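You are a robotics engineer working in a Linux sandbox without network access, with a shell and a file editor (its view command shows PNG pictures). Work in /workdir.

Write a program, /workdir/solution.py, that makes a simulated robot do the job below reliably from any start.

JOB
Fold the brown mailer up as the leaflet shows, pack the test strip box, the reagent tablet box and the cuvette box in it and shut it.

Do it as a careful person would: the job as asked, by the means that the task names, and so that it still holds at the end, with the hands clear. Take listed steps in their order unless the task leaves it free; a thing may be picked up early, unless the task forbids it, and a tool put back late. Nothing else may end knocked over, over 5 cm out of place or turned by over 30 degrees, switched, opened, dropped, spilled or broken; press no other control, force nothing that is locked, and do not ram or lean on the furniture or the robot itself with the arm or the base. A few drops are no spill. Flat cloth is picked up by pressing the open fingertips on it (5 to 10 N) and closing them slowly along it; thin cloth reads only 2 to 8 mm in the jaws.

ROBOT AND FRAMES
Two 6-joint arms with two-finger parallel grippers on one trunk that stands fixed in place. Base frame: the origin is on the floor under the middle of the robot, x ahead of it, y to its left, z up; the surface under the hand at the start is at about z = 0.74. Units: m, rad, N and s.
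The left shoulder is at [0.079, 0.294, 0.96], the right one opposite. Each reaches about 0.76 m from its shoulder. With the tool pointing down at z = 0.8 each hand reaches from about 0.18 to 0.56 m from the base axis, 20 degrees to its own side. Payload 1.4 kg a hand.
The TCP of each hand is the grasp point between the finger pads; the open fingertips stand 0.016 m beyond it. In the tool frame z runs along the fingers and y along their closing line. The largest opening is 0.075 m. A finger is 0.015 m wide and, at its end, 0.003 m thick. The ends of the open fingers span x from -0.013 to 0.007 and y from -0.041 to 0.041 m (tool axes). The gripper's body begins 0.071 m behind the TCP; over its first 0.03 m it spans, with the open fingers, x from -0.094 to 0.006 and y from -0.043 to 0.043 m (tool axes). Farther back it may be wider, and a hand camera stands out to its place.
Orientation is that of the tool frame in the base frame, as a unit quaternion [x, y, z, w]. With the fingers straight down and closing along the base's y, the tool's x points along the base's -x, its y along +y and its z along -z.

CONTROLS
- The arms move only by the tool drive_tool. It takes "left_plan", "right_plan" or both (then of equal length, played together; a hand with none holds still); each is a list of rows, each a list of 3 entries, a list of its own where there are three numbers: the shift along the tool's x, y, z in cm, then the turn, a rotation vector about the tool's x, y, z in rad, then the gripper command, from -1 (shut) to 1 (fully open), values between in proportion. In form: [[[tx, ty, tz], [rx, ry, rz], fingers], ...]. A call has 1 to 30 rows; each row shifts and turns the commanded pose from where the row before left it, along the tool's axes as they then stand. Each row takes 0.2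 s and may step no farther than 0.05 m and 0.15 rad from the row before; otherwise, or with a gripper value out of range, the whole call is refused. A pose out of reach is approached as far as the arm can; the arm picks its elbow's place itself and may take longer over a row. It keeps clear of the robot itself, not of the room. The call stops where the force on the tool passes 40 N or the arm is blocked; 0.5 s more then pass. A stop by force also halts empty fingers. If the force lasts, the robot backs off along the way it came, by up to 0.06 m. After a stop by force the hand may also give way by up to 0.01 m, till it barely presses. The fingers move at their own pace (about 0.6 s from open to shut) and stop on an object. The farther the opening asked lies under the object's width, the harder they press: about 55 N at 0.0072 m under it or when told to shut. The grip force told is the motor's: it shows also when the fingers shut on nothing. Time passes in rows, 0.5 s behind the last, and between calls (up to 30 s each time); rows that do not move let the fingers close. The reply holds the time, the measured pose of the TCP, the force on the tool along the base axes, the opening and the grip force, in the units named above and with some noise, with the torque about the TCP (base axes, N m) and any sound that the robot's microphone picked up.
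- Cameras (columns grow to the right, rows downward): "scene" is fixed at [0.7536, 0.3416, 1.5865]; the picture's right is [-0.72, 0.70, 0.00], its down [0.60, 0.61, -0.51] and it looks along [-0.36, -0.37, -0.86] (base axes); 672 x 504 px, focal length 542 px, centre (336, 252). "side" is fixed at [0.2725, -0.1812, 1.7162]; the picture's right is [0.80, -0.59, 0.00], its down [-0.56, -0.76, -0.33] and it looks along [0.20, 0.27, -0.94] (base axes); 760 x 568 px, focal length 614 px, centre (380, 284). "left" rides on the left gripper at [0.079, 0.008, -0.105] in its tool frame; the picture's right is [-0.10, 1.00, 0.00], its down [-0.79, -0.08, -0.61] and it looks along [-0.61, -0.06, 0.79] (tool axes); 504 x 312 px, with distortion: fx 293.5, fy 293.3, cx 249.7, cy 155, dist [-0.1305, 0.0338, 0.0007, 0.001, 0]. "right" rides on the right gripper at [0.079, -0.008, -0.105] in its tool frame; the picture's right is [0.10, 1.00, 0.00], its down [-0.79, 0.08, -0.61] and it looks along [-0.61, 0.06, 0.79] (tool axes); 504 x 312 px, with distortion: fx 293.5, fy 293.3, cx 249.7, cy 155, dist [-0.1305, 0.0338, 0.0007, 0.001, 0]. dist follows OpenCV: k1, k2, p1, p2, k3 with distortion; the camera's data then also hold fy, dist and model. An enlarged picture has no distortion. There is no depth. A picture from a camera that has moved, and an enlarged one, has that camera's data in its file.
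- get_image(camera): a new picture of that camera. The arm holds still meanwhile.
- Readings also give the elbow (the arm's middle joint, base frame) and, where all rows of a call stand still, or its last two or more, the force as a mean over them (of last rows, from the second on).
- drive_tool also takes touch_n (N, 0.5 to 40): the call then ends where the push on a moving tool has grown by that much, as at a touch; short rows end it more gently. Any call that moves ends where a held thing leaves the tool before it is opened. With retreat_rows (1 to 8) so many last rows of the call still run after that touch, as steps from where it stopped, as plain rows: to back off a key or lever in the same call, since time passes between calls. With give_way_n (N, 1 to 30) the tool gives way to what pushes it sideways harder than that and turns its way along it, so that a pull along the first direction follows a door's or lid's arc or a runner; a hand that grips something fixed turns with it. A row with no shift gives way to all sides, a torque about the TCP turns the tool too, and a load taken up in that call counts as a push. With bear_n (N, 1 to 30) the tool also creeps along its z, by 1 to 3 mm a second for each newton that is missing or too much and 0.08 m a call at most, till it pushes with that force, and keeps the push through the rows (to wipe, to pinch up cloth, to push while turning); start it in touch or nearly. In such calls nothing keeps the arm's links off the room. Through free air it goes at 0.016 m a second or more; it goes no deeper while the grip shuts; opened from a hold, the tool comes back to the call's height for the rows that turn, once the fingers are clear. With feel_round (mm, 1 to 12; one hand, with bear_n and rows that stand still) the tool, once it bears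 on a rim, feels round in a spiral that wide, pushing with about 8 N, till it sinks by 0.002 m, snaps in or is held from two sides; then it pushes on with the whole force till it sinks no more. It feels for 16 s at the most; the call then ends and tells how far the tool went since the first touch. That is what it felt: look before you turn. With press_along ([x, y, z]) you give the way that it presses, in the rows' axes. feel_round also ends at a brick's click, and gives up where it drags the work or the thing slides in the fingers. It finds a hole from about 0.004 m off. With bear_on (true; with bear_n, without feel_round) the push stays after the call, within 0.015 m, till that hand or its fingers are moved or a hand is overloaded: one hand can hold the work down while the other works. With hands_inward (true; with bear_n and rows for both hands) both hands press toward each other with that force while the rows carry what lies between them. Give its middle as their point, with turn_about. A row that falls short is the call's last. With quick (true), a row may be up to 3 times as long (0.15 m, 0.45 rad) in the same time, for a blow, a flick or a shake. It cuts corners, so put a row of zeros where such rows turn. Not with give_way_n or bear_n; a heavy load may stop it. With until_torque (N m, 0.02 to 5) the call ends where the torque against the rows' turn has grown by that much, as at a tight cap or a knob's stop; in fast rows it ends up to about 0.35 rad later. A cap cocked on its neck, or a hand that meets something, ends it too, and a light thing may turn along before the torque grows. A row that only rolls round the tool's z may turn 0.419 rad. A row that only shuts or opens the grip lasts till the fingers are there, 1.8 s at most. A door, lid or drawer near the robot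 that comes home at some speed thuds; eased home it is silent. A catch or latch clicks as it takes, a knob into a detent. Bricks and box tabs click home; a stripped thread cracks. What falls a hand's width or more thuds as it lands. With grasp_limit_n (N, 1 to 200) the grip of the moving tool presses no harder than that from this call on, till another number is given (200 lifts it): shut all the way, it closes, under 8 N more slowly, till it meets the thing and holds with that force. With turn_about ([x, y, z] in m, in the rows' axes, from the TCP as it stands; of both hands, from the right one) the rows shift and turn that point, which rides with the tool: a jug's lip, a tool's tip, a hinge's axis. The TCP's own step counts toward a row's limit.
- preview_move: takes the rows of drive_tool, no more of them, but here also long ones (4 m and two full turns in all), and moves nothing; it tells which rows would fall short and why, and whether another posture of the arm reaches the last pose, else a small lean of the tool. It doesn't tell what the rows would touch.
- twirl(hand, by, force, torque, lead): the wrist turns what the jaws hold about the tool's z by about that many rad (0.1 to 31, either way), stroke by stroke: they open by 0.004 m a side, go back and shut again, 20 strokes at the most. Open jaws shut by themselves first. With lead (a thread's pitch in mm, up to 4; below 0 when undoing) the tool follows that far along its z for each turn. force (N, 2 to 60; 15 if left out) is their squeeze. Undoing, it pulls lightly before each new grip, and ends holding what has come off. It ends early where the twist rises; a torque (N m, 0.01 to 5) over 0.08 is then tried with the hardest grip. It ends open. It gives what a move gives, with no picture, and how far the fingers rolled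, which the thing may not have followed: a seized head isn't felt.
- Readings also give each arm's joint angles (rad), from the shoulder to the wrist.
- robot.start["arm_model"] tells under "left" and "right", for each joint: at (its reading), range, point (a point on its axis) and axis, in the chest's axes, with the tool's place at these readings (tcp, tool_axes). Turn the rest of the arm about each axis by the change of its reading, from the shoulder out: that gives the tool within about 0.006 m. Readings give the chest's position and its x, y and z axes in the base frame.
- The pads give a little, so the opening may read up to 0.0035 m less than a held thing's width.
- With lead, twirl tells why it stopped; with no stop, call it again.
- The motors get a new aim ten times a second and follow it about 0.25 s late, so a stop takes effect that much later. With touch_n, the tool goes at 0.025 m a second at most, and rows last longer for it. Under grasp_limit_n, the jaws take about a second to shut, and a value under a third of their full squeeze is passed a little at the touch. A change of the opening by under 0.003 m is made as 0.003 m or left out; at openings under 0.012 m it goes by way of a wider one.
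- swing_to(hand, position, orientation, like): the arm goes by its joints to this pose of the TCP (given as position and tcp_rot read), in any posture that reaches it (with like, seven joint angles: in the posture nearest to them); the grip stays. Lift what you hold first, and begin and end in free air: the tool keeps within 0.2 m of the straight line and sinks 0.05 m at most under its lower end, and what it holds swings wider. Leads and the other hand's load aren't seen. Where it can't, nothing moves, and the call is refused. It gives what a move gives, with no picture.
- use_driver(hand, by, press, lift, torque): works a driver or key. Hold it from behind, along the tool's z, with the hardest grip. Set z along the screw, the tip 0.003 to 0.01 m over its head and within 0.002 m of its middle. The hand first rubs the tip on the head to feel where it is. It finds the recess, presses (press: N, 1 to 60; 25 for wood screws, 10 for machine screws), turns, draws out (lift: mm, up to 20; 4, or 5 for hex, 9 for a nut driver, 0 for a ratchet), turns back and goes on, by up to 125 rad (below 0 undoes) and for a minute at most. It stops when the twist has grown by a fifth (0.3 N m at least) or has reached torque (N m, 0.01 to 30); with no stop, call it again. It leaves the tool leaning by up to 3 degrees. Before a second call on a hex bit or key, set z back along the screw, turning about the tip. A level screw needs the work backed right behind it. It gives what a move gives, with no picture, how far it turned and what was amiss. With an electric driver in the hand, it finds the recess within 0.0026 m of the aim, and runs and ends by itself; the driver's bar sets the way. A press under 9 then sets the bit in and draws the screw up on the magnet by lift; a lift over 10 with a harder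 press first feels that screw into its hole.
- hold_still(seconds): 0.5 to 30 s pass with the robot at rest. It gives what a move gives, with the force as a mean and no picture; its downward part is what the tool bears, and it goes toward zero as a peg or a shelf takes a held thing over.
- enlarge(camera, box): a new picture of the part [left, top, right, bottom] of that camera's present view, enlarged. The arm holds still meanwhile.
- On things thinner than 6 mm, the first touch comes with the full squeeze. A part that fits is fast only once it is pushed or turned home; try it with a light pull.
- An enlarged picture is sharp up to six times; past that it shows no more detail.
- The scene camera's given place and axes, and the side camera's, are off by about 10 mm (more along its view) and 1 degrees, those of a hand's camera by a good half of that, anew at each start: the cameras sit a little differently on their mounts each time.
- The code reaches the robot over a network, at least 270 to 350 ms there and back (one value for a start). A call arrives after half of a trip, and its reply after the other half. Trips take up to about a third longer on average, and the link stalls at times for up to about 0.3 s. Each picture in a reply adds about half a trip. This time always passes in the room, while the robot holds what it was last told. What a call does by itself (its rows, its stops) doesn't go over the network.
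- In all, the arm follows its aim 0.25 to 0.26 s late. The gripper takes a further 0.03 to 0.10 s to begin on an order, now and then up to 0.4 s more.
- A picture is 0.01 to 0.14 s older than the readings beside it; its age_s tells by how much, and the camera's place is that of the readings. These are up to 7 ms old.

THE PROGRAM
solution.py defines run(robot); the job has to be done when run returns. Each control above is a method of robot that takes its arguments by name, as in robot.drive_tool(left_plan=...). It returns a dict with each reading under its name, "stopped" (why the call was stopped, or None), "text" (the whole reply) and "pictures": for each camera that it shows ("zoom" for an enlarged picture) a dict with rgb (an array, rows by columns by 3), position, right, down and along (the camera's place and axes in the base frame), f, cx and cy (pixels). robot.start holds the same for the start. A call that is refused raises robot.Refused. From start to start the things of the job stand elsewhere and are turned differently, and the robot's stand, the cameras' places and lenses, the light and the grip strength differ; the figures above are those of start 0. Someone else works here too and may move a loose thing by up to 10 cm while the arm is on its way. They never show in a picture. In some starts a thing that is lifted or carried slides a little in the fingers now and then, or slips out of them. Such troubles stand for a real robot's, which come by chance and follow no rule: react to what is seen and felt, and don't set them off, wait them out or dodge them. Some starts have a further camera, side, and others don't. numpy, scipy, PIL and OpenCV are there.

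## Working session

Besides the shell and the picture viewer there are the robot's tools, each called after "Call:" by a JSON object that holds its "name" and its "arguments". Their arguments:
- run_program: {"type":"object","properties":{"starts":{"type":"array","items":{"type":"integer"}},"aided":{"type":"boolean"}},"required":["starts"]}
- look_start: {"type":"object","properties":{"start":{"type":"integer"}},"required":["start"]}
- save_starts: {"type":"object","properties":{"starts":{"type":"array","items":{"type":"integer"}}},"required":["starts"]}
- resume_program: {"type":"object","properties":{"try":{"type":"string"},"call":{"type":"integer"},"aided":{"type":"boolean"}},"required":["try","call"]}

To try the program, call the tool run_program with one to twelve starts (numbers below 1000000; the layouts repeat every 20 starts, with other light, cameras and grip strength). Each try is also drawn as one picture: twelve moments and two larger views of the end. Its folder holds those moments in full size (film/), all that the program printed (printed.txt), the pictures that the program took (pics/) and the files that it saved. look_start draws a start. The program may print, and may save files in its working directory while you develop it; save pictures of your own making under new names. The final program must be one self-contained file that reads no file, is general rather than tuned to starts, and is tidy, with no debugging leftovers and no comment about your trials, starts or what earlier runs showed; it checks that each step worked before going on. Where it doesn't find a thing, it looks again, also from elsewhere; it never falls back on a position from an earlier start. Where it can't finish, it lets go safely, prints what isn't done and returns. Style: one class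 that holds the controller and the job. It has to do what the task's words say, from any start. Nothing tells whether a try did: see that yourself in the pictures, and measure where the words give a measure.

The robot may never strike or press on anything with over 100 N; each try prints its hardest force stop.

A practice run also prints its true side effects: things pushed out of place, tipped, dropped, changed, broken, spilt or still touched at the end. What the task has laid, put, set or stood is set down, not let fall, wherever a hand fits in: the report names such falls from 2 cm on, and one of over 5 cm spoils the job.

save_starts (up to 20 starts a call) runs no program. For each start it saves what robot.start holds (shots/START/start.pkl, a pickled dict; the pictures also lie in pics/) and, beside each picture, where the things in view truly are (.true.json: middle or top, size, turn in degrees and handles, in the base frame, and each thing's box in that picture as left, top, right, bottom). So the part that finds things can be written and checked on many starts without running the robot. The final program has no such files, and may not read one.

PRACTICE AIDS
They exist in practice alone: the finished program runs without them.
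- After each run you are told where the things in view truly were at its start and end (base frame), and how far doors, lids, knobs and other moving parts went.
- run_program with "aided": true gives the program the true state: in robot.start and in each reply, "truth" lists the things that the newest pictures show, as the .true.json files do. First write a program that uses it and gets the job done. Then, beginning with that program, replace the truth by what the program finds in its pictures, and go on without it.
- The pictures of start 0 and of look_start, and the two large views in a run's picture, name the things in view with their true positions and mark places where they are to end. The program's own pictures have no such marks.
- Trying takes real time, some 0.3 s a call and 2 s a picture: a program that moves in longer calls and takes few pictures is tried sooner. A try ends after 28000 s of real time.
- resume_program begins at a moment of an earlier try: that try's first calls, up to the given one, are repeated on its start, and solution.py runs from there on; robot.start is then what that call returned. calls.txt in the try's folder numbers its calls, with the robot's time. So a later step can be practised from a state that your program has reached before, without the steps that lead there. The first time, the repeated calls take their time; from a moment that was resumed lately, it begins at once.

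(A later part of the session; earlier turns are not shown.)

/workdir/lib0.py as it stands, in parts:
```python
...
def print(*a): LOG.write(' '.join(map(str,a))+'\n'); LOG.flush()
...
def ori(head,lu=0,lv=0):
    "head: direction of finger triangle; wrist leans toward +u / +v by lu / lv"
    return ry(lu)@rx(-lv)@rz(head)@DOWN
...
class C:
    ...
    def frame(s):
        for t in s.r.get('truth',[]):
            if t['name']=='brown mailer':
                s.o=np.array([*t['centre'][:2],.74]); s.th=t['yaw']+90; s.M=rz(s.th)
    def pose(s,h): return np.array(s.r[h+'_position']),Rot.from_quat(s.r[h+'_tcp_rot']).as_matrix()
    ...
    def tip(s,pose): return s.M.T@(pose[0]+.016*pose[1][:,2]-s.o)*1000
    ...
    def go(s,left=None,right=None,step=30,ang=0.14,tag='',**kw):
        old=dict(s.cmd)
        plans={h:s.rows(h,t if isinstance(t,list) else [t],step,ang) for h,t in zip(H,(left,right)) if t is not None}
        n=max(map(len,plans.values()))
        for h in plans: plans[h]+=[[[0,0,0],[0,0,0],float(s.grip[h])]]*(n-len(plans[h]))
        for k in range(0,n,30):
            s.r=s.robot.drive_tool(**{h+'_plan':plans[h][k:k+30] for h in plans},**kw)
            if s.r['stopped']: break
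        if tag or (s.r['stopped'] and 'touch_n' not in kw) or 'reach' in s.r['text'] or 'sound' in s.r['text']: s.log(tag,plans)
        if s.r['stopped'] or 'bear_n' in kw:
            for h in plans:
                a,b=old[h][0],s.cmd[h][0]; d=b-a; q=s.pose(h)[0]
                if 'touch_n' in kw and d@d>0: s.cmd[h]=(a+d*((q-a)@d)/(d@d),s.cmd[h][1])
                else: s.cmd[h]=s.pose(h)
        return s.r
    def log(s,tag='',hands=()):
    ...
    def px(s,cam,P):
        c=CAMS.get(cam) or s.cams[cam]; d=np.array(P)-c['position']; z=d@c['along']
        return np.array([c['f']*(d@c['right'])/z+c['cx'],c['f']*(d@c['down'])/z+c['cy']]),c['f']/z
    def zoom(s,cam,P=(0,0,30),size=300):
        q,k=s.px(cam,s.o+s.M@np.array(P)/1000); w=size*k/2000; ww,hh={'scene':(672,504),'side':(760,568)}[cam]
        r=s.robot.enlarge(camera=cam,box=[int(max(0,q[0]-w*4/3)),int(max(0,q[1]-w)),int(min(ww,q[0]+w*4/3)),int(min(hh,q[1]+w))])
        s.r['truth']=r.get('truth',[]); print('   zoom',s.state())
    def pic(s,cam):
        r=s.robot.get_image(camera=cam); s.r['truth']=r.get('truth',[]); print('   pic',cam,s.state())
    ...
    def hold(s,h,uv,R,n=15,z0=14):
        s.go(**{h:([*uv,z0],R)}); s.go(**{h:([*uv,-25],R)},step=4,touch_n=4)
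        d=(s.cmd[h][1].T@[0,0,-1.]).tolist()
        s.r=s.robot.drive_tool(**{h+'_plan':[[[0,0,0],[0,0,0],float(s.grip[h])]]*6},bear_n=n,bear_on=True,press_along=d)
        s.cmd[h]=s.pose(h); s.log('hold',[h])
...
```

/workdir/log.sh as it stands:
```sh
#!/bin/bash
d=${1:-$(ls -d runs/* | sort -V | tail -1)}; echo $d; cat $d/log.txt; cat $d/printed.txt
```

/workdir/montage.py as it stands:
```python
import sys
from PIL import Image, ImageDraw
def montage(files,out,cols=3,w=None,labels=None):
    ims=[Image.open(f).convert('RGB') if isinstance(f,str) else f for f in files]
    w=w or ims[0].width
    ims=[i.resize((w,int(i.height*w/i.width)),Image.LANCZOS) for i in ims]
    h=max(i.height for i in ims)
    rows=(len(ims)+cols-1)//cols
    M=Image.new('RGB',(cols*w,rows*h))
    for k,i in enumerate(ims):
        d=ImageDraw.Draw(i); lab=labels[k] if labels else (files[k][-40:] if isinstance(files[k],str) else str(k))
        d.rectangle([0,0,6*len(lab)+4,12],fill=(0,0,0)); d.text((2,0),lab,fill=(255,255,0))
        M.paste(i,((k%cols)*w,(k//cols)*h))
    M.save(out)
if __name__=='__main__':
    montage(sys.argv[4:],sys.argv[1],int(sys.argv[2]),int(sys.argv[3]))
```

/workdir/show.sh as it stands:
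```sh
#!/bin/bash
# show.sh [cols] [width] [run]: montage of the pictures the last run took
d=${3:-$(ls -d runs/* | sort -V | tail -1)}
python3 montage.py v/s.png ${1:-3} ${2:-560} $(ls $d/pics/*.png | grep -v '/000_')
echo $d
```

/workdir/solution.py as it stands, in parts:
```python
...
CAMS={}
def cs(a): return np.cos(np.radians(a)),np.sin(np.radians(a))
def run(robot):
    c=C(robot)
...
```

Call:
{"name": "resume_program", "arguments": {"try": "007_start0", "call": 15, "aided": true}}

```text
start 0: the program crashed; ended at 33 s after 6 calls; force stops 0; side effects: kit box is still touched; picture: runs/009_start0/film.png
truly, at the start (base frame, m): brown mailer middle [0.381, 0.035, 0.741], turned -109.0 degrees; test strip box middle [0.588, 0.28, 0.748], turned 170.0 degrees; brown mailer inside top [0.385, 0.033, 0.743], turned -109.0 degrees; reagent tablet box middle [0.62, 0.202, 0.749], turned 89.0 degrees; cuvette box middle [0.45, -0.307, 0.748], turned -36.0 degrees; brown mailer right outer wall middle [0.34, -0.088, 0.741], turned to -0.0 degrees (shut 90.0, open 0.0); brown mailer right wall top middle [0.329, -0.12, 0.741], turned to 0.0 degrees (shut 90.0, open 0.0); brown mailer left front ear middle [0.34, 0.174, 0.741], turned to -0.0 degrees (shut 90.0, open 0.0); brown mailer right inner wall middle [0.318, -0.151, 0.741], turned to 0.0 degrees (shut 90.0, open 0.0); brown mailer right front ear middle [0.264, -0.051, 0.741], turned to -0.0 degrees (shut 90.0, open 0.0); brown mailer left wall top middle [0.432, 0.189, 0.741], turned to 0.0 degrees (shut 90.0, open 0.0); brown mailer left outer wall middle [0.422, 0.157, 0.741], turned to -0.0 degrees (shut 90.0, open 0.0); brown mailer right back ear middle [0.422, -0.104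, 0.741], turned to 0.0 degrees (shut 90.0, open 0.0); brown mailer left inner wall middle [0.443, 0.221, 0.741], turned to 0.0 degrees (shut 90.0, open 0.0); brown mailer front wall middle [0.301, 0.061, 0.741], turned to 0.0 degrees (shut 90.0, open 0.0); brown mailer back wall middle [0.461, 0.008, 0.741], turned to -0.0 degrees (shut 90.0, open 0.0)
truly, at the end (base frame, m): brown mailer middle [0.381, 0.034, 0.741], turned -109.0 degrees; test strip box middle [0.588, 0.28, 0.748], turned 170.0 degrees; brown mailer inside top [0.385, 0.033, 0.743], turned -109.0 degrees; reagent tablet box middle [0.62, 0.202, 0.749], turned 89.0 degrees; cuvette box middle [0.45, -0.307, 0.748], turned -36.0 degrees; brown mailer back wall middle [0.461, 0.007, 0.741], turned to 0.0 degrees (shut 90.0, open 0.0); brown mailer front wall middle [0.301, 0.061, 0.742], turned to -0.0 degrees (shut 90.0, open 0.0); brown mailer left outer wall middle [0.422, 0.157, 0.742], turned to 0.0 degrees (shut 90.0, open 0.0); brown mailer right wall top middle [0.329, -0.12, 0.742], turned to 4.9 degrees (shut 90.0, open 0.0); brown mailer right inner wall middle [0.319, -0.151, 0.744], turned to -1.6 degrees (shut 90.0, open 0.0); brown mailer right outer wall middle [0.34, -0.088, 0.742], turned to 0.2 degrees (shut 90.0, open 0.0); brown mailer left back ear middle [0.498, 0.12, 0.742], turned to 0.0 degrees (shut 90.0, open 0.0); brown mailer left front ear middle [0.34, 0.173, 0.742], turned to -0.0 degrees (shut 90.0, open 0.0); brown mailer left wall top middle [0.433, 0.189, 0.742], turned to -0.0 degrees (shut 90.0, open 0.0); brown mailer right back ear middle [0.422, -0.105, 0.742], turned to 0.0 degrees (shut 90.0, open 0.0); brown mailer right front ear middle [0.265, -0.052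, 0.742], turned to -0.0 degrees (shut 90.0, open 0.0)
truly, parts that move: brown mailer right outer wall turns from 90 (shut) to 0 (open) degrees: -0 at the start, -0 to 11.6 on the way, 0.2 at the end; brown mailer right wall top turns from 90 (shut) to 0 (open) degrees: 0 at the start, 0 to 17.1 on the way, 4.9 at the end; brown mailer left front ear turns from 90 (shut) to 0 (open) degrees: -0 at the start, -0 to -0 on the way, -0 at the end; brown mailer right inner wall turns from 90 (shut) to 0 (open) degrees: 0 at the start, -1.6 to 14.5 on the way, -1.6 at the end; brown mailer right front ear turns from 90 (shut) to 0 (open) degrees: -0 at the start, -0 to -0 on the way, -0 at the end; brown mailer left wall top turns from 90 (shut) to 0 (open) degrees: 0 at the start, 0 to 0 on the way, -0 at the end; brown mailer left outer wall turns from 90 (shut) to 0 (open) degrees: -0 at the start, -0 to -0 on the way, 0 at the end; brown mailer right back ear turns from 90 (shut) to 0 (open) degrees: 0 at the start, 0 to 0 on the way, 0 at the end
Traceback (most recent call last):
  File "solution.py", line 98, in run
    c.zoom('scene',(0,-130,30),200)
    ~~~~~~^^^^^^^^^^^^^^^^^^^^^^^^^
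  File "solution.py", line 73, in zoom
    q,k=s.px(cam,s.o+s.M@np.array(P)/1000); w=size*k/2000; ww,hh={'scene':(672,504),'side':(760,568)}[cam]
        ~~~~^^^^^^^^^^^^^^^^^^^^^^^^^^^^^^
  File "solution.py", line 70, in px
    c=CAMS.get(cam) or s.cams[cam]; d=np.array(P)-c['position']; z=d@c['along']
                       ~~~~~~^^^^^
KeyError: 'scene'
```

```bash
cd /workdir; ./log.sh; ./show.sh 2 600
```

```text
runs/009_start0
up10 t23.0 | r [  -2.5 -182.5   28. ] e[-2.5 -7.7 -1.6] F[-0.3 -4.3 -2.1] g75.0
       M[0. 0. 1.] 0 tilt0 ri=5 ro=4 rt=5 
up20 t24.6 | r [  -2.1 -177.2   47. ] e[-2.1 -8.7 -1.5] F[ 0.  -3.4 -1.6] g75.0
       M[0. 0. 1.] 0 tilt0 ri=10 ro=8 rt=10 
up30 t26.1 | r [  -2.1 -166.8   65.8] e[-2.1 -7.8 -0. ] F[ 0.8 -3.9 -0.5] g75.0
       M[0. 0. 1.] 0 tilt0 ri=14 ro=12 rt=17 
up40 t27.6 | r [   1.4 -143.6   83.6] e[1.4 3.2 2.6] F[ 0.2 -1.3 -0.6] g75.0
       M[0. 0. 1.] 0 tilt0 ri=-2 rt=5 
off t28.6 | r [   2.7 -162.   100.9] e[2.7 7.  1.2] F[ 3.4  2.1 -0.5] g75.0
       M[ 0.3 -0.9  1. ] 0 tilt0 ri=-2 rt=5 
still t32.5
Traceback (most recent call last):
  File "solution.py", line 98, in run
    c.zoom('scene',(0,-130,30),200)
    ~~~~~~^^^^^^^^^^^^^^^^^^^^^^^^^
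  File "solution.py", line 73, in zoom
    q,k=s.px(cam,s.o+s.M@np.array(P)/1000); w=size*k/2000; ww,hh={'scene':(672,504),'side':(760,568)}[cam]
        ~~~~^^^^^^^^^^^^^^^^^^^^^^^^^^^^^^
  File "solution.py", line 70, in px
    c=CAMS.get(cam) or s.cams[cam]; d=np.array(P)-c['position']; z=d@c['along']
                       ~~~~~~^^^^^
KeyError: 'scene'
runs/009_start0ls: cannot access 'runs/009_start0/pics/*.png': No such file or directory
Traceback (most recent call last):
  File "/workdir/montage.py", line 16, in <module>
    montage(sys.argv[4:],sys.argv[1],int(sys.argv[2]),int(sys.argv[3]))
    ~~~~~~~^^^^^^^^^^^^^^^^^^^^^^^^^^^^^^^^^^^^^^^^^^^^^^^^^^^^^^^^^^^^
  File "/workdir/montage.py", line 7, in montage
    h=max(i.height for i in ims)
ValueError: max() iterable argument is empty
```

```bash
cd /workdir; python3 - <<'E'
s=open('lib0.py').read()
s=s.replace("        q,k=s.px(cam,s.o","        if cam not in s.cams: s.cams[cam]=s.robot.get_image(camera=cam)['pictures'][cam]\n        q,k=s.px(cam,s.o")
s=s.replace("CAMS={}","""def cs(a): return np.cos(np.radians(a)),np.sin(np.radians(a))
CAMS={}""")
open('lib0.py','w').write(s)
E
cat lib0.py > solution.py; cat >> solution.py <<'E'
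def run(robot):
    c=C(robot)
    RL=ori(-90,0,15)
    c.go(left=([0,0,60],RL,1),right=([-150,-150,80],ori(90),-1))
    c.hold('left',[0,0],RL,10)
    p=c.tip(c.cmd['left'])
    c.go(left=(p+[-55,-15,0],RL),step=8,bear_n=10,press_along=(c.cmd['left'][1].T@[0,0,-1.]).tolist(),tag='drag')
    c.go(left=(c.tip(c.cmd['left'])+[0,0,30],RL)); c.frame()
    RL=ori(-90,10,35)
    c.go(left=([55,60,30],RL))
    c.hold('left',[55,60],RL,15)
    R=ori(90,-25,-25); V=-60
    c.go(right=([-135,V,30],R)); c.go(right=([-135,V,-15],R),tag='down');c.go(right=([-105,V,-15],R),step=10,tag='in')
    c.pic('right');c.pic('scene')
    def P(a,r): return ([-54-r*cs(a)[0],V,r*cs(a)[1]],R)
    for a in (30,60,90,120,150):
        c.go(right=[P(b,48) for b in range(max(0,a-60),a+1,10)],step=12,tag='fold%d'%a)
        c.go(right=[P(b,48) for b in range(a-10,max(-11,a-71),-15)],step=15,tag='rel')
        c.r=robot.hold_still(seconds=2); c.log('still')
    c.zoom('scene',(0,0,30),300)
    c.r=robot.hold_still(seconds=10); c.log('still')
    print('real',time.time()-T0)
E
```

```text
(no output)
```

Call:
{"name": "run_program", "arguments": {"starts": [0], "aided": true}}

```text
start 0: the program ran to its end; ended at 72 s after 32 calls; force stops 0; side effects: kit box is still touched; picture: runs/010_start0/film.png
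truly, at the start (base frame, m): brown mailer middle [0.381, 0.035, 0.741], turned -109.0 degrees; test strip box middle [0.588, 0.28, 0.748], turned 170.0 degrees; brown mailer inside top [0.385, 0.033, 0.743], turned -109.0 degrees; reagent tablet box middle [0.62, 0.202, 0.749], turned 89.0 degrees; cuvette box middle [0.45, -0.307, 0.748], turned -36.0 degrees; brown mailer right outer wall middle [0.34, -0.088, 0.741], turned to -0.0 degrees (shut 90.0, open 0.0); brown mailer right wall top middle [0.329, -0.12, 0.741], turned to 0.0 degrees (shut 90.0, open 0.0); brown mailer left front ear middle [0.34, 0.174, 0.741], turned to -0.0 degrees (shut 90.0, open 0.0); brown mailer right inner wall middle [0.318, -0.151, 0.741], turned to 0.0 degrees (shut 90.0, open 0.0); brown mailer right front ear middle [0.264, -0.051, 0.741], turned to -0.0 degrees (shut 90.0, open 0.0); brown mailer left wall top middle [0.432, 0.189, 0.741], turned to 0.0 degrees (shut 90.0, open 0.0); brown mailer left outer wall middle [0.422, 0.157, 0.741], turned to -0.0 degrees (shut 90.0, open 0.0); brown mailer right back ear middle [0.422, -0.104, 0.741], turned to 0.0 degrees (shut 90.0, open 0.0); brown mailer left inner wall middle [0.443, 0.221, 0.741], turned to 0.0 degrees (shut 90.0, open 0.0); brown mailer front wall middle [0.301, 0.061, 0.741], turned to 0.0 degrees (shut 90.0, open 0.0); brown mailer back wall middle [0.461, 0.008, 0.741], turned to -0.0 degrees (shut 90.0, open 0.0)
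truly, at the end (base frame, m): brown mailer middle [0.387, 0.028, 0.741], turned -110.0 degrees; test strip box middle [0.588, 0.28, 0.748], turned 170.0 degrees; brown mailer inside top [0.39, 0.027, 0.743], turned -110.0 degrees; reagent tablet box middle [0.62, 0.202, 0.749], turned 89.0 degrees; cuvette box middle [0.45, -0.307, 0.748], turned -36.0 degrees; brown mailer left outer wall middle [0.43, 0.149, 0.742], turned to 0.0 degrees (shut 90.0, open 0.0); brown mailer left front ear middle [0.348, 0.168, 0.742], turned to 0.1 degrees (shut 90.0, open 0.0); brown mailer left wall top middle [0.441, 0.181, 0.742], turned to -0.0 degrees (shut 90.0, open 0.0); brown mailer front wall middle [0.307, 0.056, 0.742], turned to 0.1 degrees (shut 90.0, open 0.0); brown mailer left back ear middle [0.505, 0.112, 0.742], turned to 0.0 degrees (shut 90.0, open 0.0); brown mailer right front ear middle [0.268, -0.056, 0.742], turned to 0.0 degrees (shut 90.0, open 0.0); brown mailer back wall middle [0.466, -0.001, 0.741], turned to 0.0 degrees (shut 90.0, open 0.0); brown mailer left inner wall middle [0.453, 0.213, 0.742], turned to -0.0 degrees (shut 90.0, open 0.0); brown mailer right outer wall middle [0.343, -0.093, 0.741], turned to 0.0 degrees (shut 90.0, open 0.0); brown mailer right wall top middle [0.332, -0.125, 0.742], turned to -0.0 degrees (shut 90.0, open 0.0); brown mailer right inner wall middle [0.32, -0.157, 0.742], turned to 0.0 degrees (shut 90.0, open 0.0)
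truly, parts that move: brown mailer right outer wall turns from 90 (shut) to 0 (open) degrees: -0 at the start, -0 to 0.1 on the way, 0 at the end; brown mailer right wall top turns from 90 (shut) to 0 (open) degrees: 0 at the start, 0 to 0 on the way, -0 at the end; brown mailer left front ear turns from 90 (shut) to 0 (open) degrees: -0 at the start, -0 to 0.1 on the way, 0.1 at the end; brown mailer right inner wall turns from 90 (shut) to 0 (open) degrees: 0 at the start, 0 to 0 on the way, 0 at the end; brown mailer right front ear turns from 90 (shut) to 0 (open) degrees: -0 at the start, -0 to -0 on the way, 0 at the end; brown mailer left wall top turns from 90 (shut) to 0 (open) degrees: 0 at the start, 0 to 0 on the way, -0 at the end; brown mailer left outer wall turns from 90 (shut) to 0 (open) degrees: -0 at the start, -0 to -0 on the way, 0 at the end; brown mailer right back ear turns from 90 (shut) to 0 (open) degrees: 0 at the start, 0 to 0.2 on the way, 0.2 at the end
```

```bash
cd /workdir; ./log.sh; ./show.sh 3 600
```

```text
runs/010_start0
 t2.6 | l [-31.4  51.7 110.5] e[-31.4  51.7  50.5] F[ 2.5 -0.9  0.2] g75.0 | r [-134.2 -149.    94.5] e[15.8  1.  14.5] F[-0.9 -0.2  1.5] g0.0 right hand out of reach, approached as far as the arm can: row 9 (row 9: the arm would meet the robot's body; 
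       M[0. 0. 1.] 0 tilt0 
hold t8.9 | l [-43.7  55.8   6.1] e[0. 0. 0.] F[-0.4 -0.6 12.7] g74.7
drag t11.4 | l [-65.5  40.6   8.8] e[33.3 -0.2  2.8] F[ 7.3  2.3 14.7] g74.4
       M[-6.3 -3.2  2. ] 0 tilt0 
hold t18.8 | l [-5.  54.  20.8] e[0. 0. 0.] F[ 4.4  4.5 15.8] g74.5
       M[19.   0.2  1. ] -1 tilt0 
 t20.7 | r [-106.   -66.7   49.2] e[29.  -6.7 19.2] F[ 0.1 -0.8  0.7] g0.0 right hand out of reach, approached as far as the arm can: row 5 (row 5: the arm would meet the robot's body; 
down t21.8 | r [-106.1  -66.7   49.1] e[28.9 -6.7 64.1] F[ 0.4 -1.   1.2] g0.0 right hand out of reach, approached as far as the arm can: row 1 (row 1: the arm would meet the robot's body; 
in t23.2 | r [-77.7 -73.3  47.4] e[ 27.3 -13.3  62.4] F[-0.7  2.2 -0.8] g0.0
   pic right M[19.   0.2  1. ] -1 tilt0 
   pic scene M[19.   0.2  1. ] -1 tilt0 
fold30 t26.3 | r [-68.1 -72.8  86.5] e[ 27.5 -12.8  62.5] F[-0.2 -1.  -1.2] g0.0
rel t27.8 | r [-73.7 -72.9  56.2] e[ 27.5 -12.9  64.5] F[0.6 0.1 2.6] g0.0
still t30.7
fold60 t32.9 | r [-48.7 -74.9 103. ] e[ 29.3 -14.9  61.5] F[ 0.2 -0.  -1.8] g0.0
rel t34.8 | r [-73.  -73.1  55. ] e[ 28.3 -13.1  63.3] F[-0.1  0.9  2.1] g0.0
still t37.7
fold90 t40.5 | r [-25.4 -80.6 108.8] e[ 28.6 -20.6  60.8] F[ 0.4  0.  -1.1] g0.0
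       M[19.3 -0.8  1. ] -1 tilt0 
rel t42.4 | r [-69.8 -72.3  82.4] e[ 29.3 -12.3  66. ] F[ 0.4 -0.7  2.5] g0.0
still t45.3
fold120 t48.0 | r [ -1.7 -83.8 102.8] e[ 28.3 -23.8  61.3] F[-0.2 -0.1  1. ] g0.0
rel t49.8 | r [-55.1 -75.2 100.1] e[ 29.8 -15.2  63.3] F[0.3 0.2 1.3] g0.0
still t52.7
fold150 t55.4 | r [ 15.2 -87.2  84. ] e[ 27.6 -27.2  60. ] F[-1.1 -0.2  1.5] g0.0
rel t57.3 | r [-33.5 -77.9 109.4] e[ 28.8 -17.9  62.1] F[-0.7 -2.6 -1.1] g0.0
still t60.2
   zoom M[19.3 -0.8  1. ] -1 tilt0 
still t71.7
real 156.43059539794922
runs/010_start0
```

```bash
cd /workdir
cat > top.py <<'E'
import json,numpy as np,cv2
from PIL import Image
from montage import montage
def proj(cam,P):
    d=P-np.array(cam['position']); z=d@np.array(cam['along']); z=np.where(z>0.05,z,1e-6)
    return np.stack([cam['f']*(d@np.array(cam['right']))/z+cam['cx'],cam['f']*(d@np.array(cam['down']))/z+cam['cy']],-1)
x=np.arange(0.95,0.0,-0.003); y=np.arange(0.65,-0.55,-0.003)
Y,X=np.meshgrid(y,x); P=np.stack([X,Y,X*0+.741],-1)
out=[]
for i in range(20):
    best=None
    for c in ['scene','side']:
        f=f'shots/{i}/pics/000_{c}'; cam=json.load(open(f+'.json')); im=np.array(Image.open(f+'.png').convert('RGB'))
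        px=proj(cam,P).astype(np.float32); o=cv2.remap(im,px[...,0],px[...,1],cv2.INTER_LINEAR)
        blue=(o[...,2].astype(int)>o[...,0].astype(int)+5)
        if best is None: best=o; bb=blue
        else:
            m=(blue&~bb)|(best.sum(-1)==0); best[m]=o[m]
    for k in (0.2,0.4,0.6,0.8): cv2.line(best,(0,int((.95-k)/.003)),(400,int((.95-k)/.003)),(255,0,0),1)
    for k in (-.4,-.2,0,.2,.4): cv2.line(best,(int((.65-k)/.003),0),(int((.65-k)/.003),320),(255,0,0),1)
    out.append(Image.fromarray(best))
montage(out,'v/top.png',5)
E
python3 top.py
```

```text
(no output)
```

View /workdir/v/top.png

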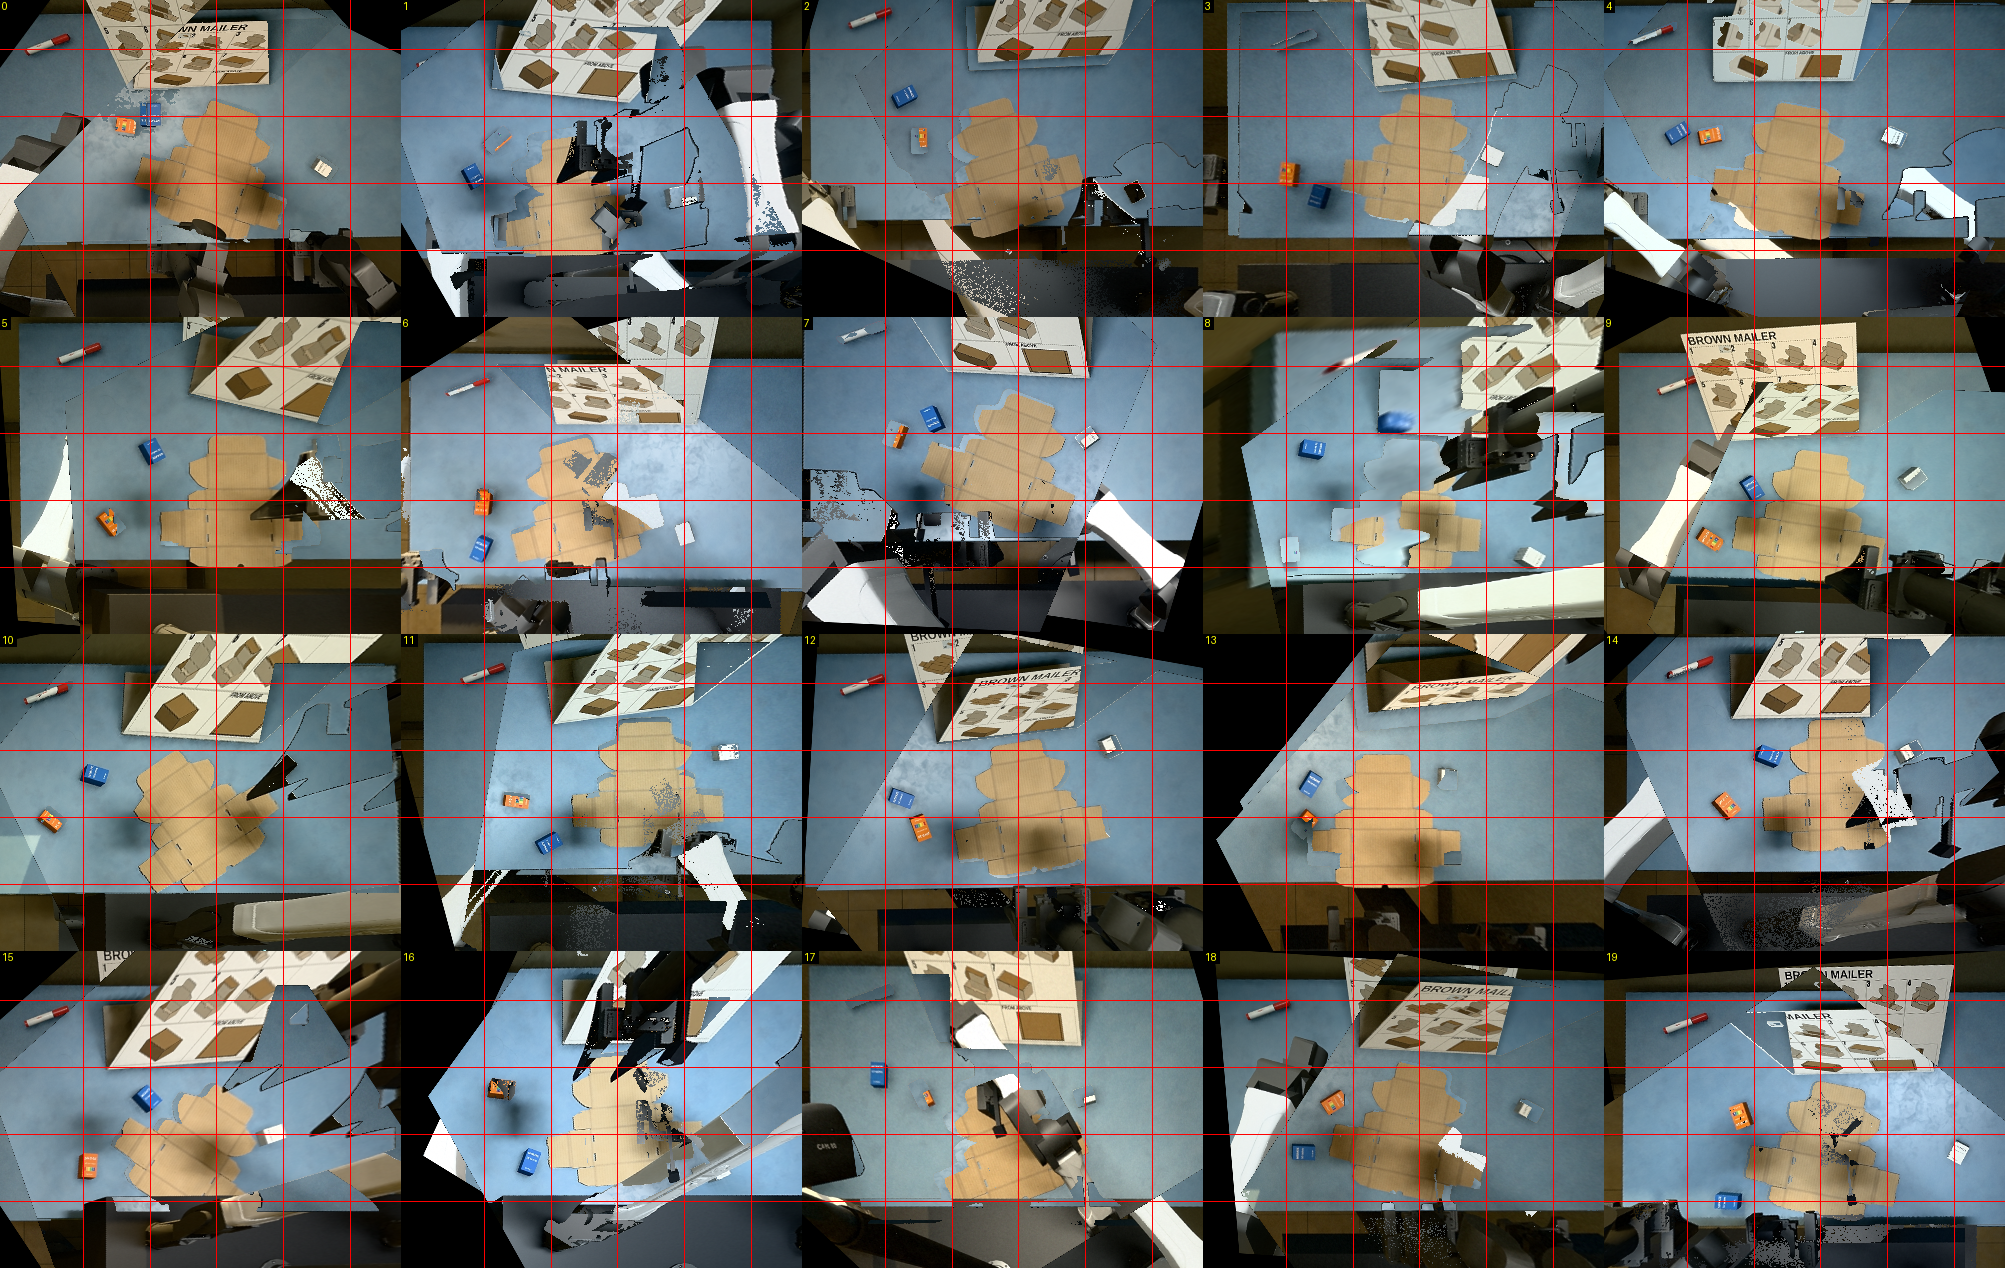

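```bash
cd /workdir
python3 - <<'E'
s=open('lib0.py').read()
s=s.replace("        if s.r['stopped'] or 'bear_n' in kw:\n            for h in plans:","""        if 'reach' in s.r['text']:
            for h in plans: s.cmd[h]=s.pose(h)
        elif s.r['stopped'] or 'bear_n' in kw:
            for h in plans:""")
open('lib0.py','w').write(s)
E
cat lib0.py > solution.py; cat >> solution.py <<'E'
def run(robot):
    c=C(robot)
    RR=ori(90,0,-20)
    c.go(right=([20,-50,40],RR,1),left=([-100,150,100],ori(-90),-1))
    c.hold('right',[20,-50],RR,15)
    R=ori(-90,-20,20); V=85
    c.go(left=([-128,V,30],R)); c.go(left=([-128,V,-15],R),tag='down');c.go(left=([-103,V,-15],R),step=10,tag='in')
    c.pic('left');c.pic('scene')
    def P(a,r): return ([-54-r*cs(a)[0],V,r*cs(a)[1]],R)
    for a in (30,60,90,120,150):
        c.go(left=[P(b,50) for b in range(max(0,a-60),a+1,10)],step=12,tag='fold%d'%a)
        c.go(left=[P(b,50) for b in range(a-10,max(-11,a-61),-15)],step=15,tag='rel')
        c.r=robot.hold_still(seconds=1); c.log('still')
    c.zoom('scene',(0,0,30),300)
    c.r=robot.hold_still(seconds=10); c.log('still')
    print('real',time.time()-T0)
E
```

```text
(no output)
```

Call:
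{"name": "run_program", "arguments": {"starts": [2], "aided": true}}

```text
start 2: the program ran to its end; ended at 56 s after 26 calls; force stops 1, the hardest at 58 N; side effects: kit box back is still touched; picture: runs/011_start2/film.png
truly, at the start (base frame, m): brown mailer middle [0.39, 0.005, 0.741], turned -73.0 degrees; test strip box middle [0.538, 0.283, 0.748], turned 91.0 degrees; brown mailer inside top [0.394, 0.006, 0.743], turned -73.0 degrees; reagent tablet box middle [0.669, 0.327, 0.749], turned -153.0 degrees; cuvette box middle [0.362, -0.331, 0.748], turned -63.0 degrees; brown mailer front wall middle [0.31, -0.02, 0.741], turned to -0.0 degrees (shut 90.0, open 0.0); brown mailer right front ear middle [0.346, -0.133, 0.741], turned to -0.0 degrees (shut 90.0, open 0.0); brown mailer left front ear middle [0.276, 0.094, 0.741], turned to -0.0 degrees (shut 90.0, open 0.0); brown mailer right outer wall middle [0.429, -0.118, 0.741], turned to -0.0 degrees (shut 90.0, open 0.0); brown mailer right wall top middle [0.439, -0.151, 0.741], turned to 0.0 degrees (shut 90.0, open 0.0); brown mailer left outer wall middle [0.352, 0.128, 0.741], turned to -0.0 degrees (shut 90.0, open 0.0); brown mailer right inner wall middle [0.448, -0.183, 0.741], turned to 0.0 degrees (shut 90.0, open 0.0); brown mailer back wall middle [0.471, 0.03, 0.741], turned to -0.0 degrees (shut 90.0, open 0.0); brown mailer left wall top middle [0.342, 0.16, 0.741], turned to 0.0 degrees (shut 90.0, open 0.0); brown mailer right back ear middle [0.505, -0.084, 0.741], turned to 0.0 degrees (shut 90.0, open 0.0); brown mailer left inner wall middle [0.332, 0.192, 0.741], turned to 0.0 degrees (shut 90.0, open 0.0)
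truly, at the end (base frame, m): brown mailer middle [0.393, 0.006, 0.742], turned -74.0 degrees; test strip box middle [0.538, 0.283, 0.748], turned 91.0 degrees; brown mailer inside top [0.397, 0.007, 0.743], turned -74.0 degrees; reagent tablet box middle [0.669, 0.327, 0.749], turned -153.0 degrees; cuvette box middle [0.362, -0.331, 0.748], turned -63.0 degrees; brown mailer left front ear middle [0.281, 0.097, 0.742], turned to 0.8 degrees (shut 90.0, open 0.0); brown mailer right outer wall middle [0.429, -0.118, 0.742], turned to 0.0 degrees (shut 90.0, open 0.0); brown mailer right back ear middle [0.506, -0.085, 0.742], turned to 0.0 degrees (shut 90.0, open 0.0); brown mailer back wall middle [0.475, 0.029, 0.741], turned to 0.3 degrees (shut 90.0, open 0.0); brown mailer left outer wall middle [0.358, 0.13, 0.742], turned to 0.5 degrees (shut 90.0, open 0.0); brown mailer right wall top middle [0.438, -0.151, 0.742], turned to -0.0 degrees (shut 90.0, open 0.0); brown mailer front wall middle [0.312, -0.017, 0.742], turned to -0.8 degrees (shut 90.0, open 0.0); brown mailer left wall top middle [0.349, 0.163, 0.742], turned to -0.0 degrees (shut 90.0, open 0.0); brown mailer right front ear middle [0.346, -0.131, 0.742], turned to 0.0 degrees (shut 90.0, open 0.0); brown mailer left inner wall middle [0.34, 0.195, 0.743], turned to -0.0 degrees (shut 90.0, open 0.0); brown mailer right inner wall middle [0.447, -0.183, 0.742], turned to -0.0 degrees (shut 90.0, open 0.0)
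truly, parts that move: brown mailer front wall turns from 90 (shut) to 0 (open) degrees: -0 at the start, -1.3 to 0.8 on the way, -0.8 at the end; brown mailer right front ear turns from 90 (shut) to 0 (open) degrees: -0 at the start, -0 to -0 on the way, 0 at the end; brown mailer left front ear turns from 90 (shut) to 0 (open) degrees: -0 at the start, -0 to 0.9 on the way, 0.8 at the end; brown mailer right outer wall turns from 90 (shut) to 0 (open) degrees: -0 at the start, -0 to -0 on the way, 0 at the end; brown mailer right wall top turns from 90 (shut) to 0 (open) degrees: 0 at the start, 0 to 0 on the way, -0 at the end; brown mailer left outer wall turns from 90 (shut) to 0 (open) degrees: -0 at the start, -0 to 0.5 on the way, 0.5 at the end; brown mailer right inner wall turns from 90 (shut) to 0 (open) degrees: 0 at the start, 0 to 0 on the way, -0 at the end; brown mailer back wall turns from 90 (shut) to 0 (open) degrees: -0 at the start, -0 to 0.3 on the way, 0.3 at the end
```

```bash
cd /workdir; ./log.sh; ./show.sh 3 600
```

```text
runs/011_start2
hold t8.5 | r [ 19.7 -50.7   5.1] e[0. 0. 0.] F[-2.4 -1.5 17.6] g74.6
       M[0. 0. 2.] 0 tilt0 
down t11.4 | l [-128.1   86.1   17. ] e[-0.1  1.1 32. ] F[1.6 0.  2.6] g0.0 left hand out of reach, approached as far as the arm can: row 1 (row 1: the arm would meet the robot's body; s
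in t13.2 | l [-108.3   87.2  -15.7] e[-5.3  2.2 -0.7] F[-2.6  2.4  2.8] g0.0
       M[ 1.  -0.3  2. ] 0 tilt0 
   pic left M[ 1.  -0.3  2. ] 0 tilt0 
   pic scene M[ 1.  -0.3  2. ] 0 tilt0 
fold30 t16.3 | l [-100.2   86.3   24.5] e[-2.9  1.3 -0.5] F[-0.8 -1.9 -4. ] g0.0
       M[2.2 0.4 1. ] -1 tilt0 F=1 
rel t18.0 | l [-100.6   88.     6.4] e[ 2.6  3.  15.1] F[-0.6  2.4  5.5] g0.0 stopped in row 3 (left hand): the force on the tool passed its limit at 58 N (the readings are from after the 
       M[3.2 0.1 2. ] -1 tilt0 F=-1 lfe=1 
still t19.9
fold60 t22.2 | l [-81.4  85.7  40. ] e[-2.4  0.7 -3.3] F[-0.7  0.5 -1.9] g0.0
rel t23.8 | l [-104.3   85.4    5.1] e[-0.5  0.4  0.7] F[-5.   3.4 16.4] g0.0
still t25.8
fold90 t28.3 | l [-55.6  84.7  47. ] e[-1.6 -0.3 -3. ] F[-1.5  0.9 -0.8] g0.0
rel t30.0 | l [-96.8  85.1  26.1] e[-1.9  0.1 -2.6] F[0.1 0.5 2.2] g0.0
still t31.9
fold120 t34.3 | l [-31.9  85.4  39. ] e[-2.9  0.4 -4.3] F[-0.2  1.   1. ] g0.0
rel t36.0 | l [-77.4  85.5  41.2] e[-2.3  0.5 -4.2] F[ 1.  -2.7 -0.4] g0.0
still t38.0
fold150 t40.4 | l [-12.2  85.6  22.2] e[-1.5  0.6 -2.8] F[-0.8  0.2  1.1] g0.0
       M[3.2 0.1 2. ] -1 tilt0 F=-1 lbe=1 lfe=1 
rel t42.1 | l [-51.7  84.9  46.1] e[-2.1 -0.1 -3.7] F[-0.   1.7 -0.2] g0.0
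       M[3.2 0.1 2. ] -1 tilt0 F=-1 lfe=1 
still t44.0
   zoom M[3.2 0.1 2. ] -1 tilt0 F=-1 lfe=1 
still t55.4
real 149.97652673721313
runs/011_start2
```

```bash
cd /workdir
cat > geo.py <<'E'
"offline geometry: IK, hand clouds, panels. M frame mm."
import numpy as np, pickle, cv2
from scipy.spatial.transform import Rotation as Rot
from scipy.spatial import cKDTree, ConvexHull
from PIL import Image
np.set_printoptions(precision=1,suppress=True,linewidth=200)
DOWN=np.diag([-1.,1,-1])
def rz(a): return Rot.from_euler('z',a,degrees=True).as_matrix()
def ry(a): return Rot.from_euler('y',a,degrees=True).as_matrix()
def rx(a): return Rot.from_euler('x',a,degrees=True).as_matrix()
def ori(head,lu=0,lv=0): return ry(lu)@rx(-lv)@rz(head)@DOWN
def cs(a): return np.cos(np.radians(a)),np.sin(np.radians(a))
AM=pickle.load(open('/workdir/shots/0/start.pkl','rb'))['arm_model']; CH=np.array([0,0,.96])
JI=[0,1,3,4,5,6]
def fk(h,q):
    m=AM[h]; R=np.eye(3); t=np.zeros(3); pts=[]; axs=[]
    for k,j in enumerate(JI):
        p=np.array(m['point'][j]); a=np.array(m['axis'][j]); a/=np.linalg.norm(a)
        pts.append(R@p+t+CH); axs.append(R@a)
        Q=Rot.from_rotvec(a*(q[k]-m['at'][j])).as_matrix(); t=t+R@(p-Q@p); R=R@Q
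    return R@m['tcp']+t+CH,R@np.array(m['tool_axes']).T,np.array(pts),np.array(axs)
def ik(h,p,R,q=None):
    m=AM[h]; q=np.array([m['at'][j] for j in JI]) if q is None else q.copy()
    for i in range(60):
        P,Q,pts,axs=fk(h,q); e=np.r_[p-P,.2*Rot.from_matrix(R@Q.T).as_rotvec()]
        if np.linalg.norm(e)<1e-5: break
        J=np.r_[np.cross(axs,P-pts).T,.2*axs.T]; d=np.linalg.solve(J.T@J+1e-5*np.eye(6),J.T@e); q+=d*min(1,.4/np.abs(d).max())
    rg=np.array([m['range'][j] for j in JI]); mar=np.minimum(q-rg[:,0],rg[:,1]-q); mar[2]=min(mar[2],2.72-q[2] if False else mar[2])
    return q,np.linalg.norm(e),np.degrees(mar),pts
def hull(P,d=3.):
    P=np.array(P,float); out=[]
    for s in ConvexHull(P).simplices:
        a,b,c=P[s]; n=int(max(np.linalg.norm(b-a),np.linalg.norm(c-a),np.linalg.norm(c-b))/d)+1
        i,j=np.meshgrid(range(n+1),range(n+1)); m=i+j<=n
        out.append(a+np.outer(i[m]/n,b-a)+np.outer(j[m]/n,c-a))
    o=np.concatenate(out); _,k=np.unique(np.round(o/(d*.7)),axis=0,return_index=True); return np.r_[o[k],P]
def box(x,y,z,d=5.): return hull([(a,b,c) for a in x for b in y for c in z],d)
SL=[(16,-6,3),(-9,-31,5.5),(-27,-53,12),(-42,-94,19),(-55,-94,22)]
FING=np.concatenate([hull([(x,y,z) for z,x0,t in SL[i:i+2] for x in (6,x0) for y in (0,t)],2.5) for i in range(4)]+[box((-94,6),(0,22),(-55,-71))])
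def cyl(c,r,z): return hull([(c+r*np.cos(a),r*np.sin(a),k) for a in np.arange(0,6.28,.5) for k in z],6.)
BODY=np.concatenate([box((-94,6),(-43,43),(-71,-88)),box((-94,-70),(-14,14),(-88,-108)),cyl(-44,29,(-88,-150)),box((-15,80),(-8,8),(-112,-126)),box((68,100),(-20,20),(-100,-133))])
def ball(c,r,n=300):
    v=np.random.RandomState(0).randn(n,3); return c+r*v/np.linalg.norm(v,axis=1)[:,None]
def hand(tip,R,w):
    "cloud in M frame; tip = middle between the fingertips"
    L=np.r_[FING+[0,w/2,0],FING*[1,-1,1]-[0,w/2,0],BODY]
    return (L-[0,0,16])@R.T+tip
def armcloud(h,tip,R,xc,yc=0,th=0):
    M=rz(th); o=np.array([xc,yc,.74]); q,e,mar,pts=ik(h,o+M@(np.array(tip)-16*R[:,2])/1000,M@R)
    P=(pts-o)@M*1000; c=[ball(P[4],36),ball(P[3],40),ball(2*P[5]/2+(P[5]-P[4])*0,30),ball(P[4]+(P[4]-P[5])*[0,0,0],36)]
    j=np.array(tip)+R@[-44,0,-183]; c+=[ball(j,38),ball((j+P[3])/2,38)]
    c+=[ball(P[3]+(P[2]-P[3])*t,36) for t in (.15,.3,.45,.6,.8,1)]
    return np.concatenate(c),q,e,mar
# panels: name:(parent, pivot, axis, outline)
def mir(P): return [(u,-v) for u,v in P]
def sym(P): return P+mir(P)[::-1]
PAN={'base':(None,None,None,sym([(-54,98),(54,98)])),
'F':('base',(-54,0),(0,1),sym([(-54,95),(-114.5,95)])),'B':('base',(54,0),(0,-1),sym([(54,95),(115,95)])),
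'lid':('B',(115,0),(0,-1),sym([(115,87),(220,87)])),'flap':('lid',(220,0),(0,-1),sym([(220,82),(252,82),(263,79),(271,71),(274,60)]))}
for s,k in (('l',1),('r',-1)):
    f=(lambda P:P) if k>0 else mir
    PAN[s+'fe']=('F',(0,95*k),(k,0),f([(-57,95),(-57,140),(-61,144),(-98,144),(-113,120),(-113,95)]))
    PAN[s+'be']=('B',(0,95*k),(k,0),f([(57,95),(57,140),(61,144),(98,144),(113,120),(113,95)]))
    PAN[s+'o']=('base',(0,98.3*k),(k,0),f([(-55,98.3),(-55,159.4),(55,159.4),(55,98.3)]))
    PAN[s+'t']=(s+'o',(0,159.4*k),(k,0),f([(-51.5,159.4),(-51.5,166),(51.5,166),(51.5,159.4)]))
    PAN[s+'i']=(s+'t',(0,166*k),(k,0),f([(-51.5,166),(-48,224.5),(48,224.5),(51.5,166)]))
    PAN[s+'w']=('lid',(0,87*k),(k,0),f([(117,87),(120,102),(128,114),(142,127),(162,138.5),(195,138.5),(212,87)]))
def frames(A):
    F={}
    def g(n):
        if n not in F:
            par,pv,ax,_=PAN[n]
            if par is None: F[n]=(np.eye(3),np.zeros(3))
            else:
                R,t=g(par); Q=Rot.from_rotvec(np.radians(A.get(n,0))*np.array([*ax,0.])).as_matrix(); p=np.array([*pv,1.5])
                F[n]=(R@Q,t+R@(p-Q@p))
        return F[n]
    for n in PAN: g(n)
    return F
PC={n:hull([(u,v,z) for u,v in PAN[n][3] for z in (0,3)],3.) for n in PAN}
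PE={n:ConvexHull([(u,v,z) for u,v in PAN[n][3] for z in (0,3)]).equations for n in PAN}
def check(tag,A,xc=.36,left=None,right=None,lim=12,draw=None):
    F=frames(A); o=f'{tag:10s}'; cl={}
    for h,t in (('left',left),('right',right)):
        if t is None: continue
        H=hand(np.array(t[0],float),t[1],t[2]); a,q,e,mar=armcloud(h,t[0],t[1],xc); C=np.r_[H,a]; cl[h]=C
        o+=f' | {h[0]}'+(' UNREACH %.0f'%(e*1000) if e>1e-3 else '')+''.join(f' J{i+1}m={m:.0f}' for i,m in enumerate(mar) if m<12)+(f' elbow{np.degrees(q[2]):.0f}' if q[2]<.6 else '')
        near=np.linalg.norm(C-t[0],axis=1)>t[2]/2+25
        if C[near,2].min()<lim: o+=f' table={C[near,2].min():.0f}'
        b=C[(C[:,2]>60)&(C[:,2]<170)]
        if len(b) and b[:,0].min()+xc*1000<165: o+=f' benchx={b[:,0].min()+xc*1000:.0f}'
        for n in PAN:
            R,tt=F[n]; L=(C-tt)@R; d=(L@PE[n][:,:3].T+PE[n][:,3]).max(1); k=d.argmin()
            if d[k]<lim:
                dd=cKDTree(PC[n]).query(L[d<lim])[0].min() if d[k]>1 else d[k]
                if dd<lim: o+=f' {n}={dd:.0f}'+('' if k<2*len(FING) else 'B' if k<len(H) else 'A')
    if len(cl)==2: o+=f' | hh={cKDTree(cl["left"]).query(cl["right"],distance_upper_bound=60)[0].min():.0f}'
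    print(o)
    if draw is not None:
        pts=[(PC[n]@F[n][0].T+F[n][1],np.array([200,160,100])*(.7+.3*(i%3)/2)) for i,n in enumerate(PAN)]+[(c,np.array([90,90,230]) if h=='left' else np.array([90,200,90])) for h,c in cl.items()]
        P=np.concatenate([p for p,_ in pts]); K=np.concatenate([np.tile(c,(len(p),1)) for p,c in pts]); ims=[]
        for V,cy in ((np.array([[0,-1,0],[0,0,-1],[1,0,0]]),280),(np.array([[1,0,0],[0,0,-1],[0,1,0]]),280),(np.array([[0,-1,0],[-1,0,0],[0,0,-1]]),170)):
            Q=P@V.T; i=np.argsort(-Q[:,2]); im=np.full((300,440,3),255,np.uint8); sh=np.clip(1-Q[i,2]/500,.5,1.2)[:,None]
            for dx in (0,1,2):
                for dy in (0,1,2):
                    x=(Q[i,0]+220+dx).astype(int); y=(Q[i,1]+cy+dy).astype(int); m=(x>=0)&(x<440)&(y>=0)&(y<300); im[y[m],x[m]]=np.clip(K[i][m]*sh[m],0,255)
            ims.append(im)
        draw.append(Image.fromarray(np.concatenate(ims,1)))
def fin(p,R,w,d):
    "mid tip pose such that the finger lying toward direction d has its pad tip at p"
    y=R[:,1]*np.sign(R[:,1]@np.array(d,float)); return (np.array(p,float)-y*w/2,R,w)
E
cat > t.py <<'E'
from geo import *
from montage import montage
D=[]
for xc in (.30,.36,.40):
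    print(xc)
    RL=ori(0,-20,15); RR=ori(60,-20,-30)
    check('wing0',{},xc,fin([178,140,0],RL,25,[0,1,0]),([178,0,3],RR,0),draw=D if xc==.36 else None)
    check('wing60',{'lw':60},xc,fin([178,112,45],RL,25,[0,1,0]),([178,0,3],RR,0))
    RL=ori(0,-20,55); RR=ori(90,-10,-30)
    check('under',{'lw':35},xc,([178,110,3],RL,0),([0,-20,3],RR,75),draw=D if xc==.36 else None)
    RL=ori(-45,0,60)
    check('under2',{'lw':35,'B':30},xc,([150,70,50],RL,0),([0,-20,3],RR,75))
montage(D,'v/s.png',1)
E
python3 t.py
```

```text
0.3
wing0      | l lw=1 | r lid=-1 | hh=59
wing60     | l lw=-1 | r lid=-1 | hh=36
under      | l table=10 lw=-1 | r base=-1 F=12 | hh=inf
under2     | l lid=-1 flap=12 lw=-1 | r base=-1 F=12 | hh=inf
0.36
wing0      | l lw=1 | r lid=-1 | hh=59
wing60     | l lw=-1 | r lid=-1 | hh=36
under      | l table=10 lw=-1 | r base=-1 F=12 | hh=inf
under2     | l lid=-1 flap=12 lw=-1 | r base=-1 F=12 | hh=inf
0.4
wing0      | l lw=1 | r lid=-1 | hh=59
wing60     | l lw=-1 | r lid=-1 | hh=36
under      | l table=10 lw=-1 | r base=-1 F=12 | hh=inf
under2     | l lid=-1 flap=12 lw=-1 | r base=-1 F=12 | hh=inf
```

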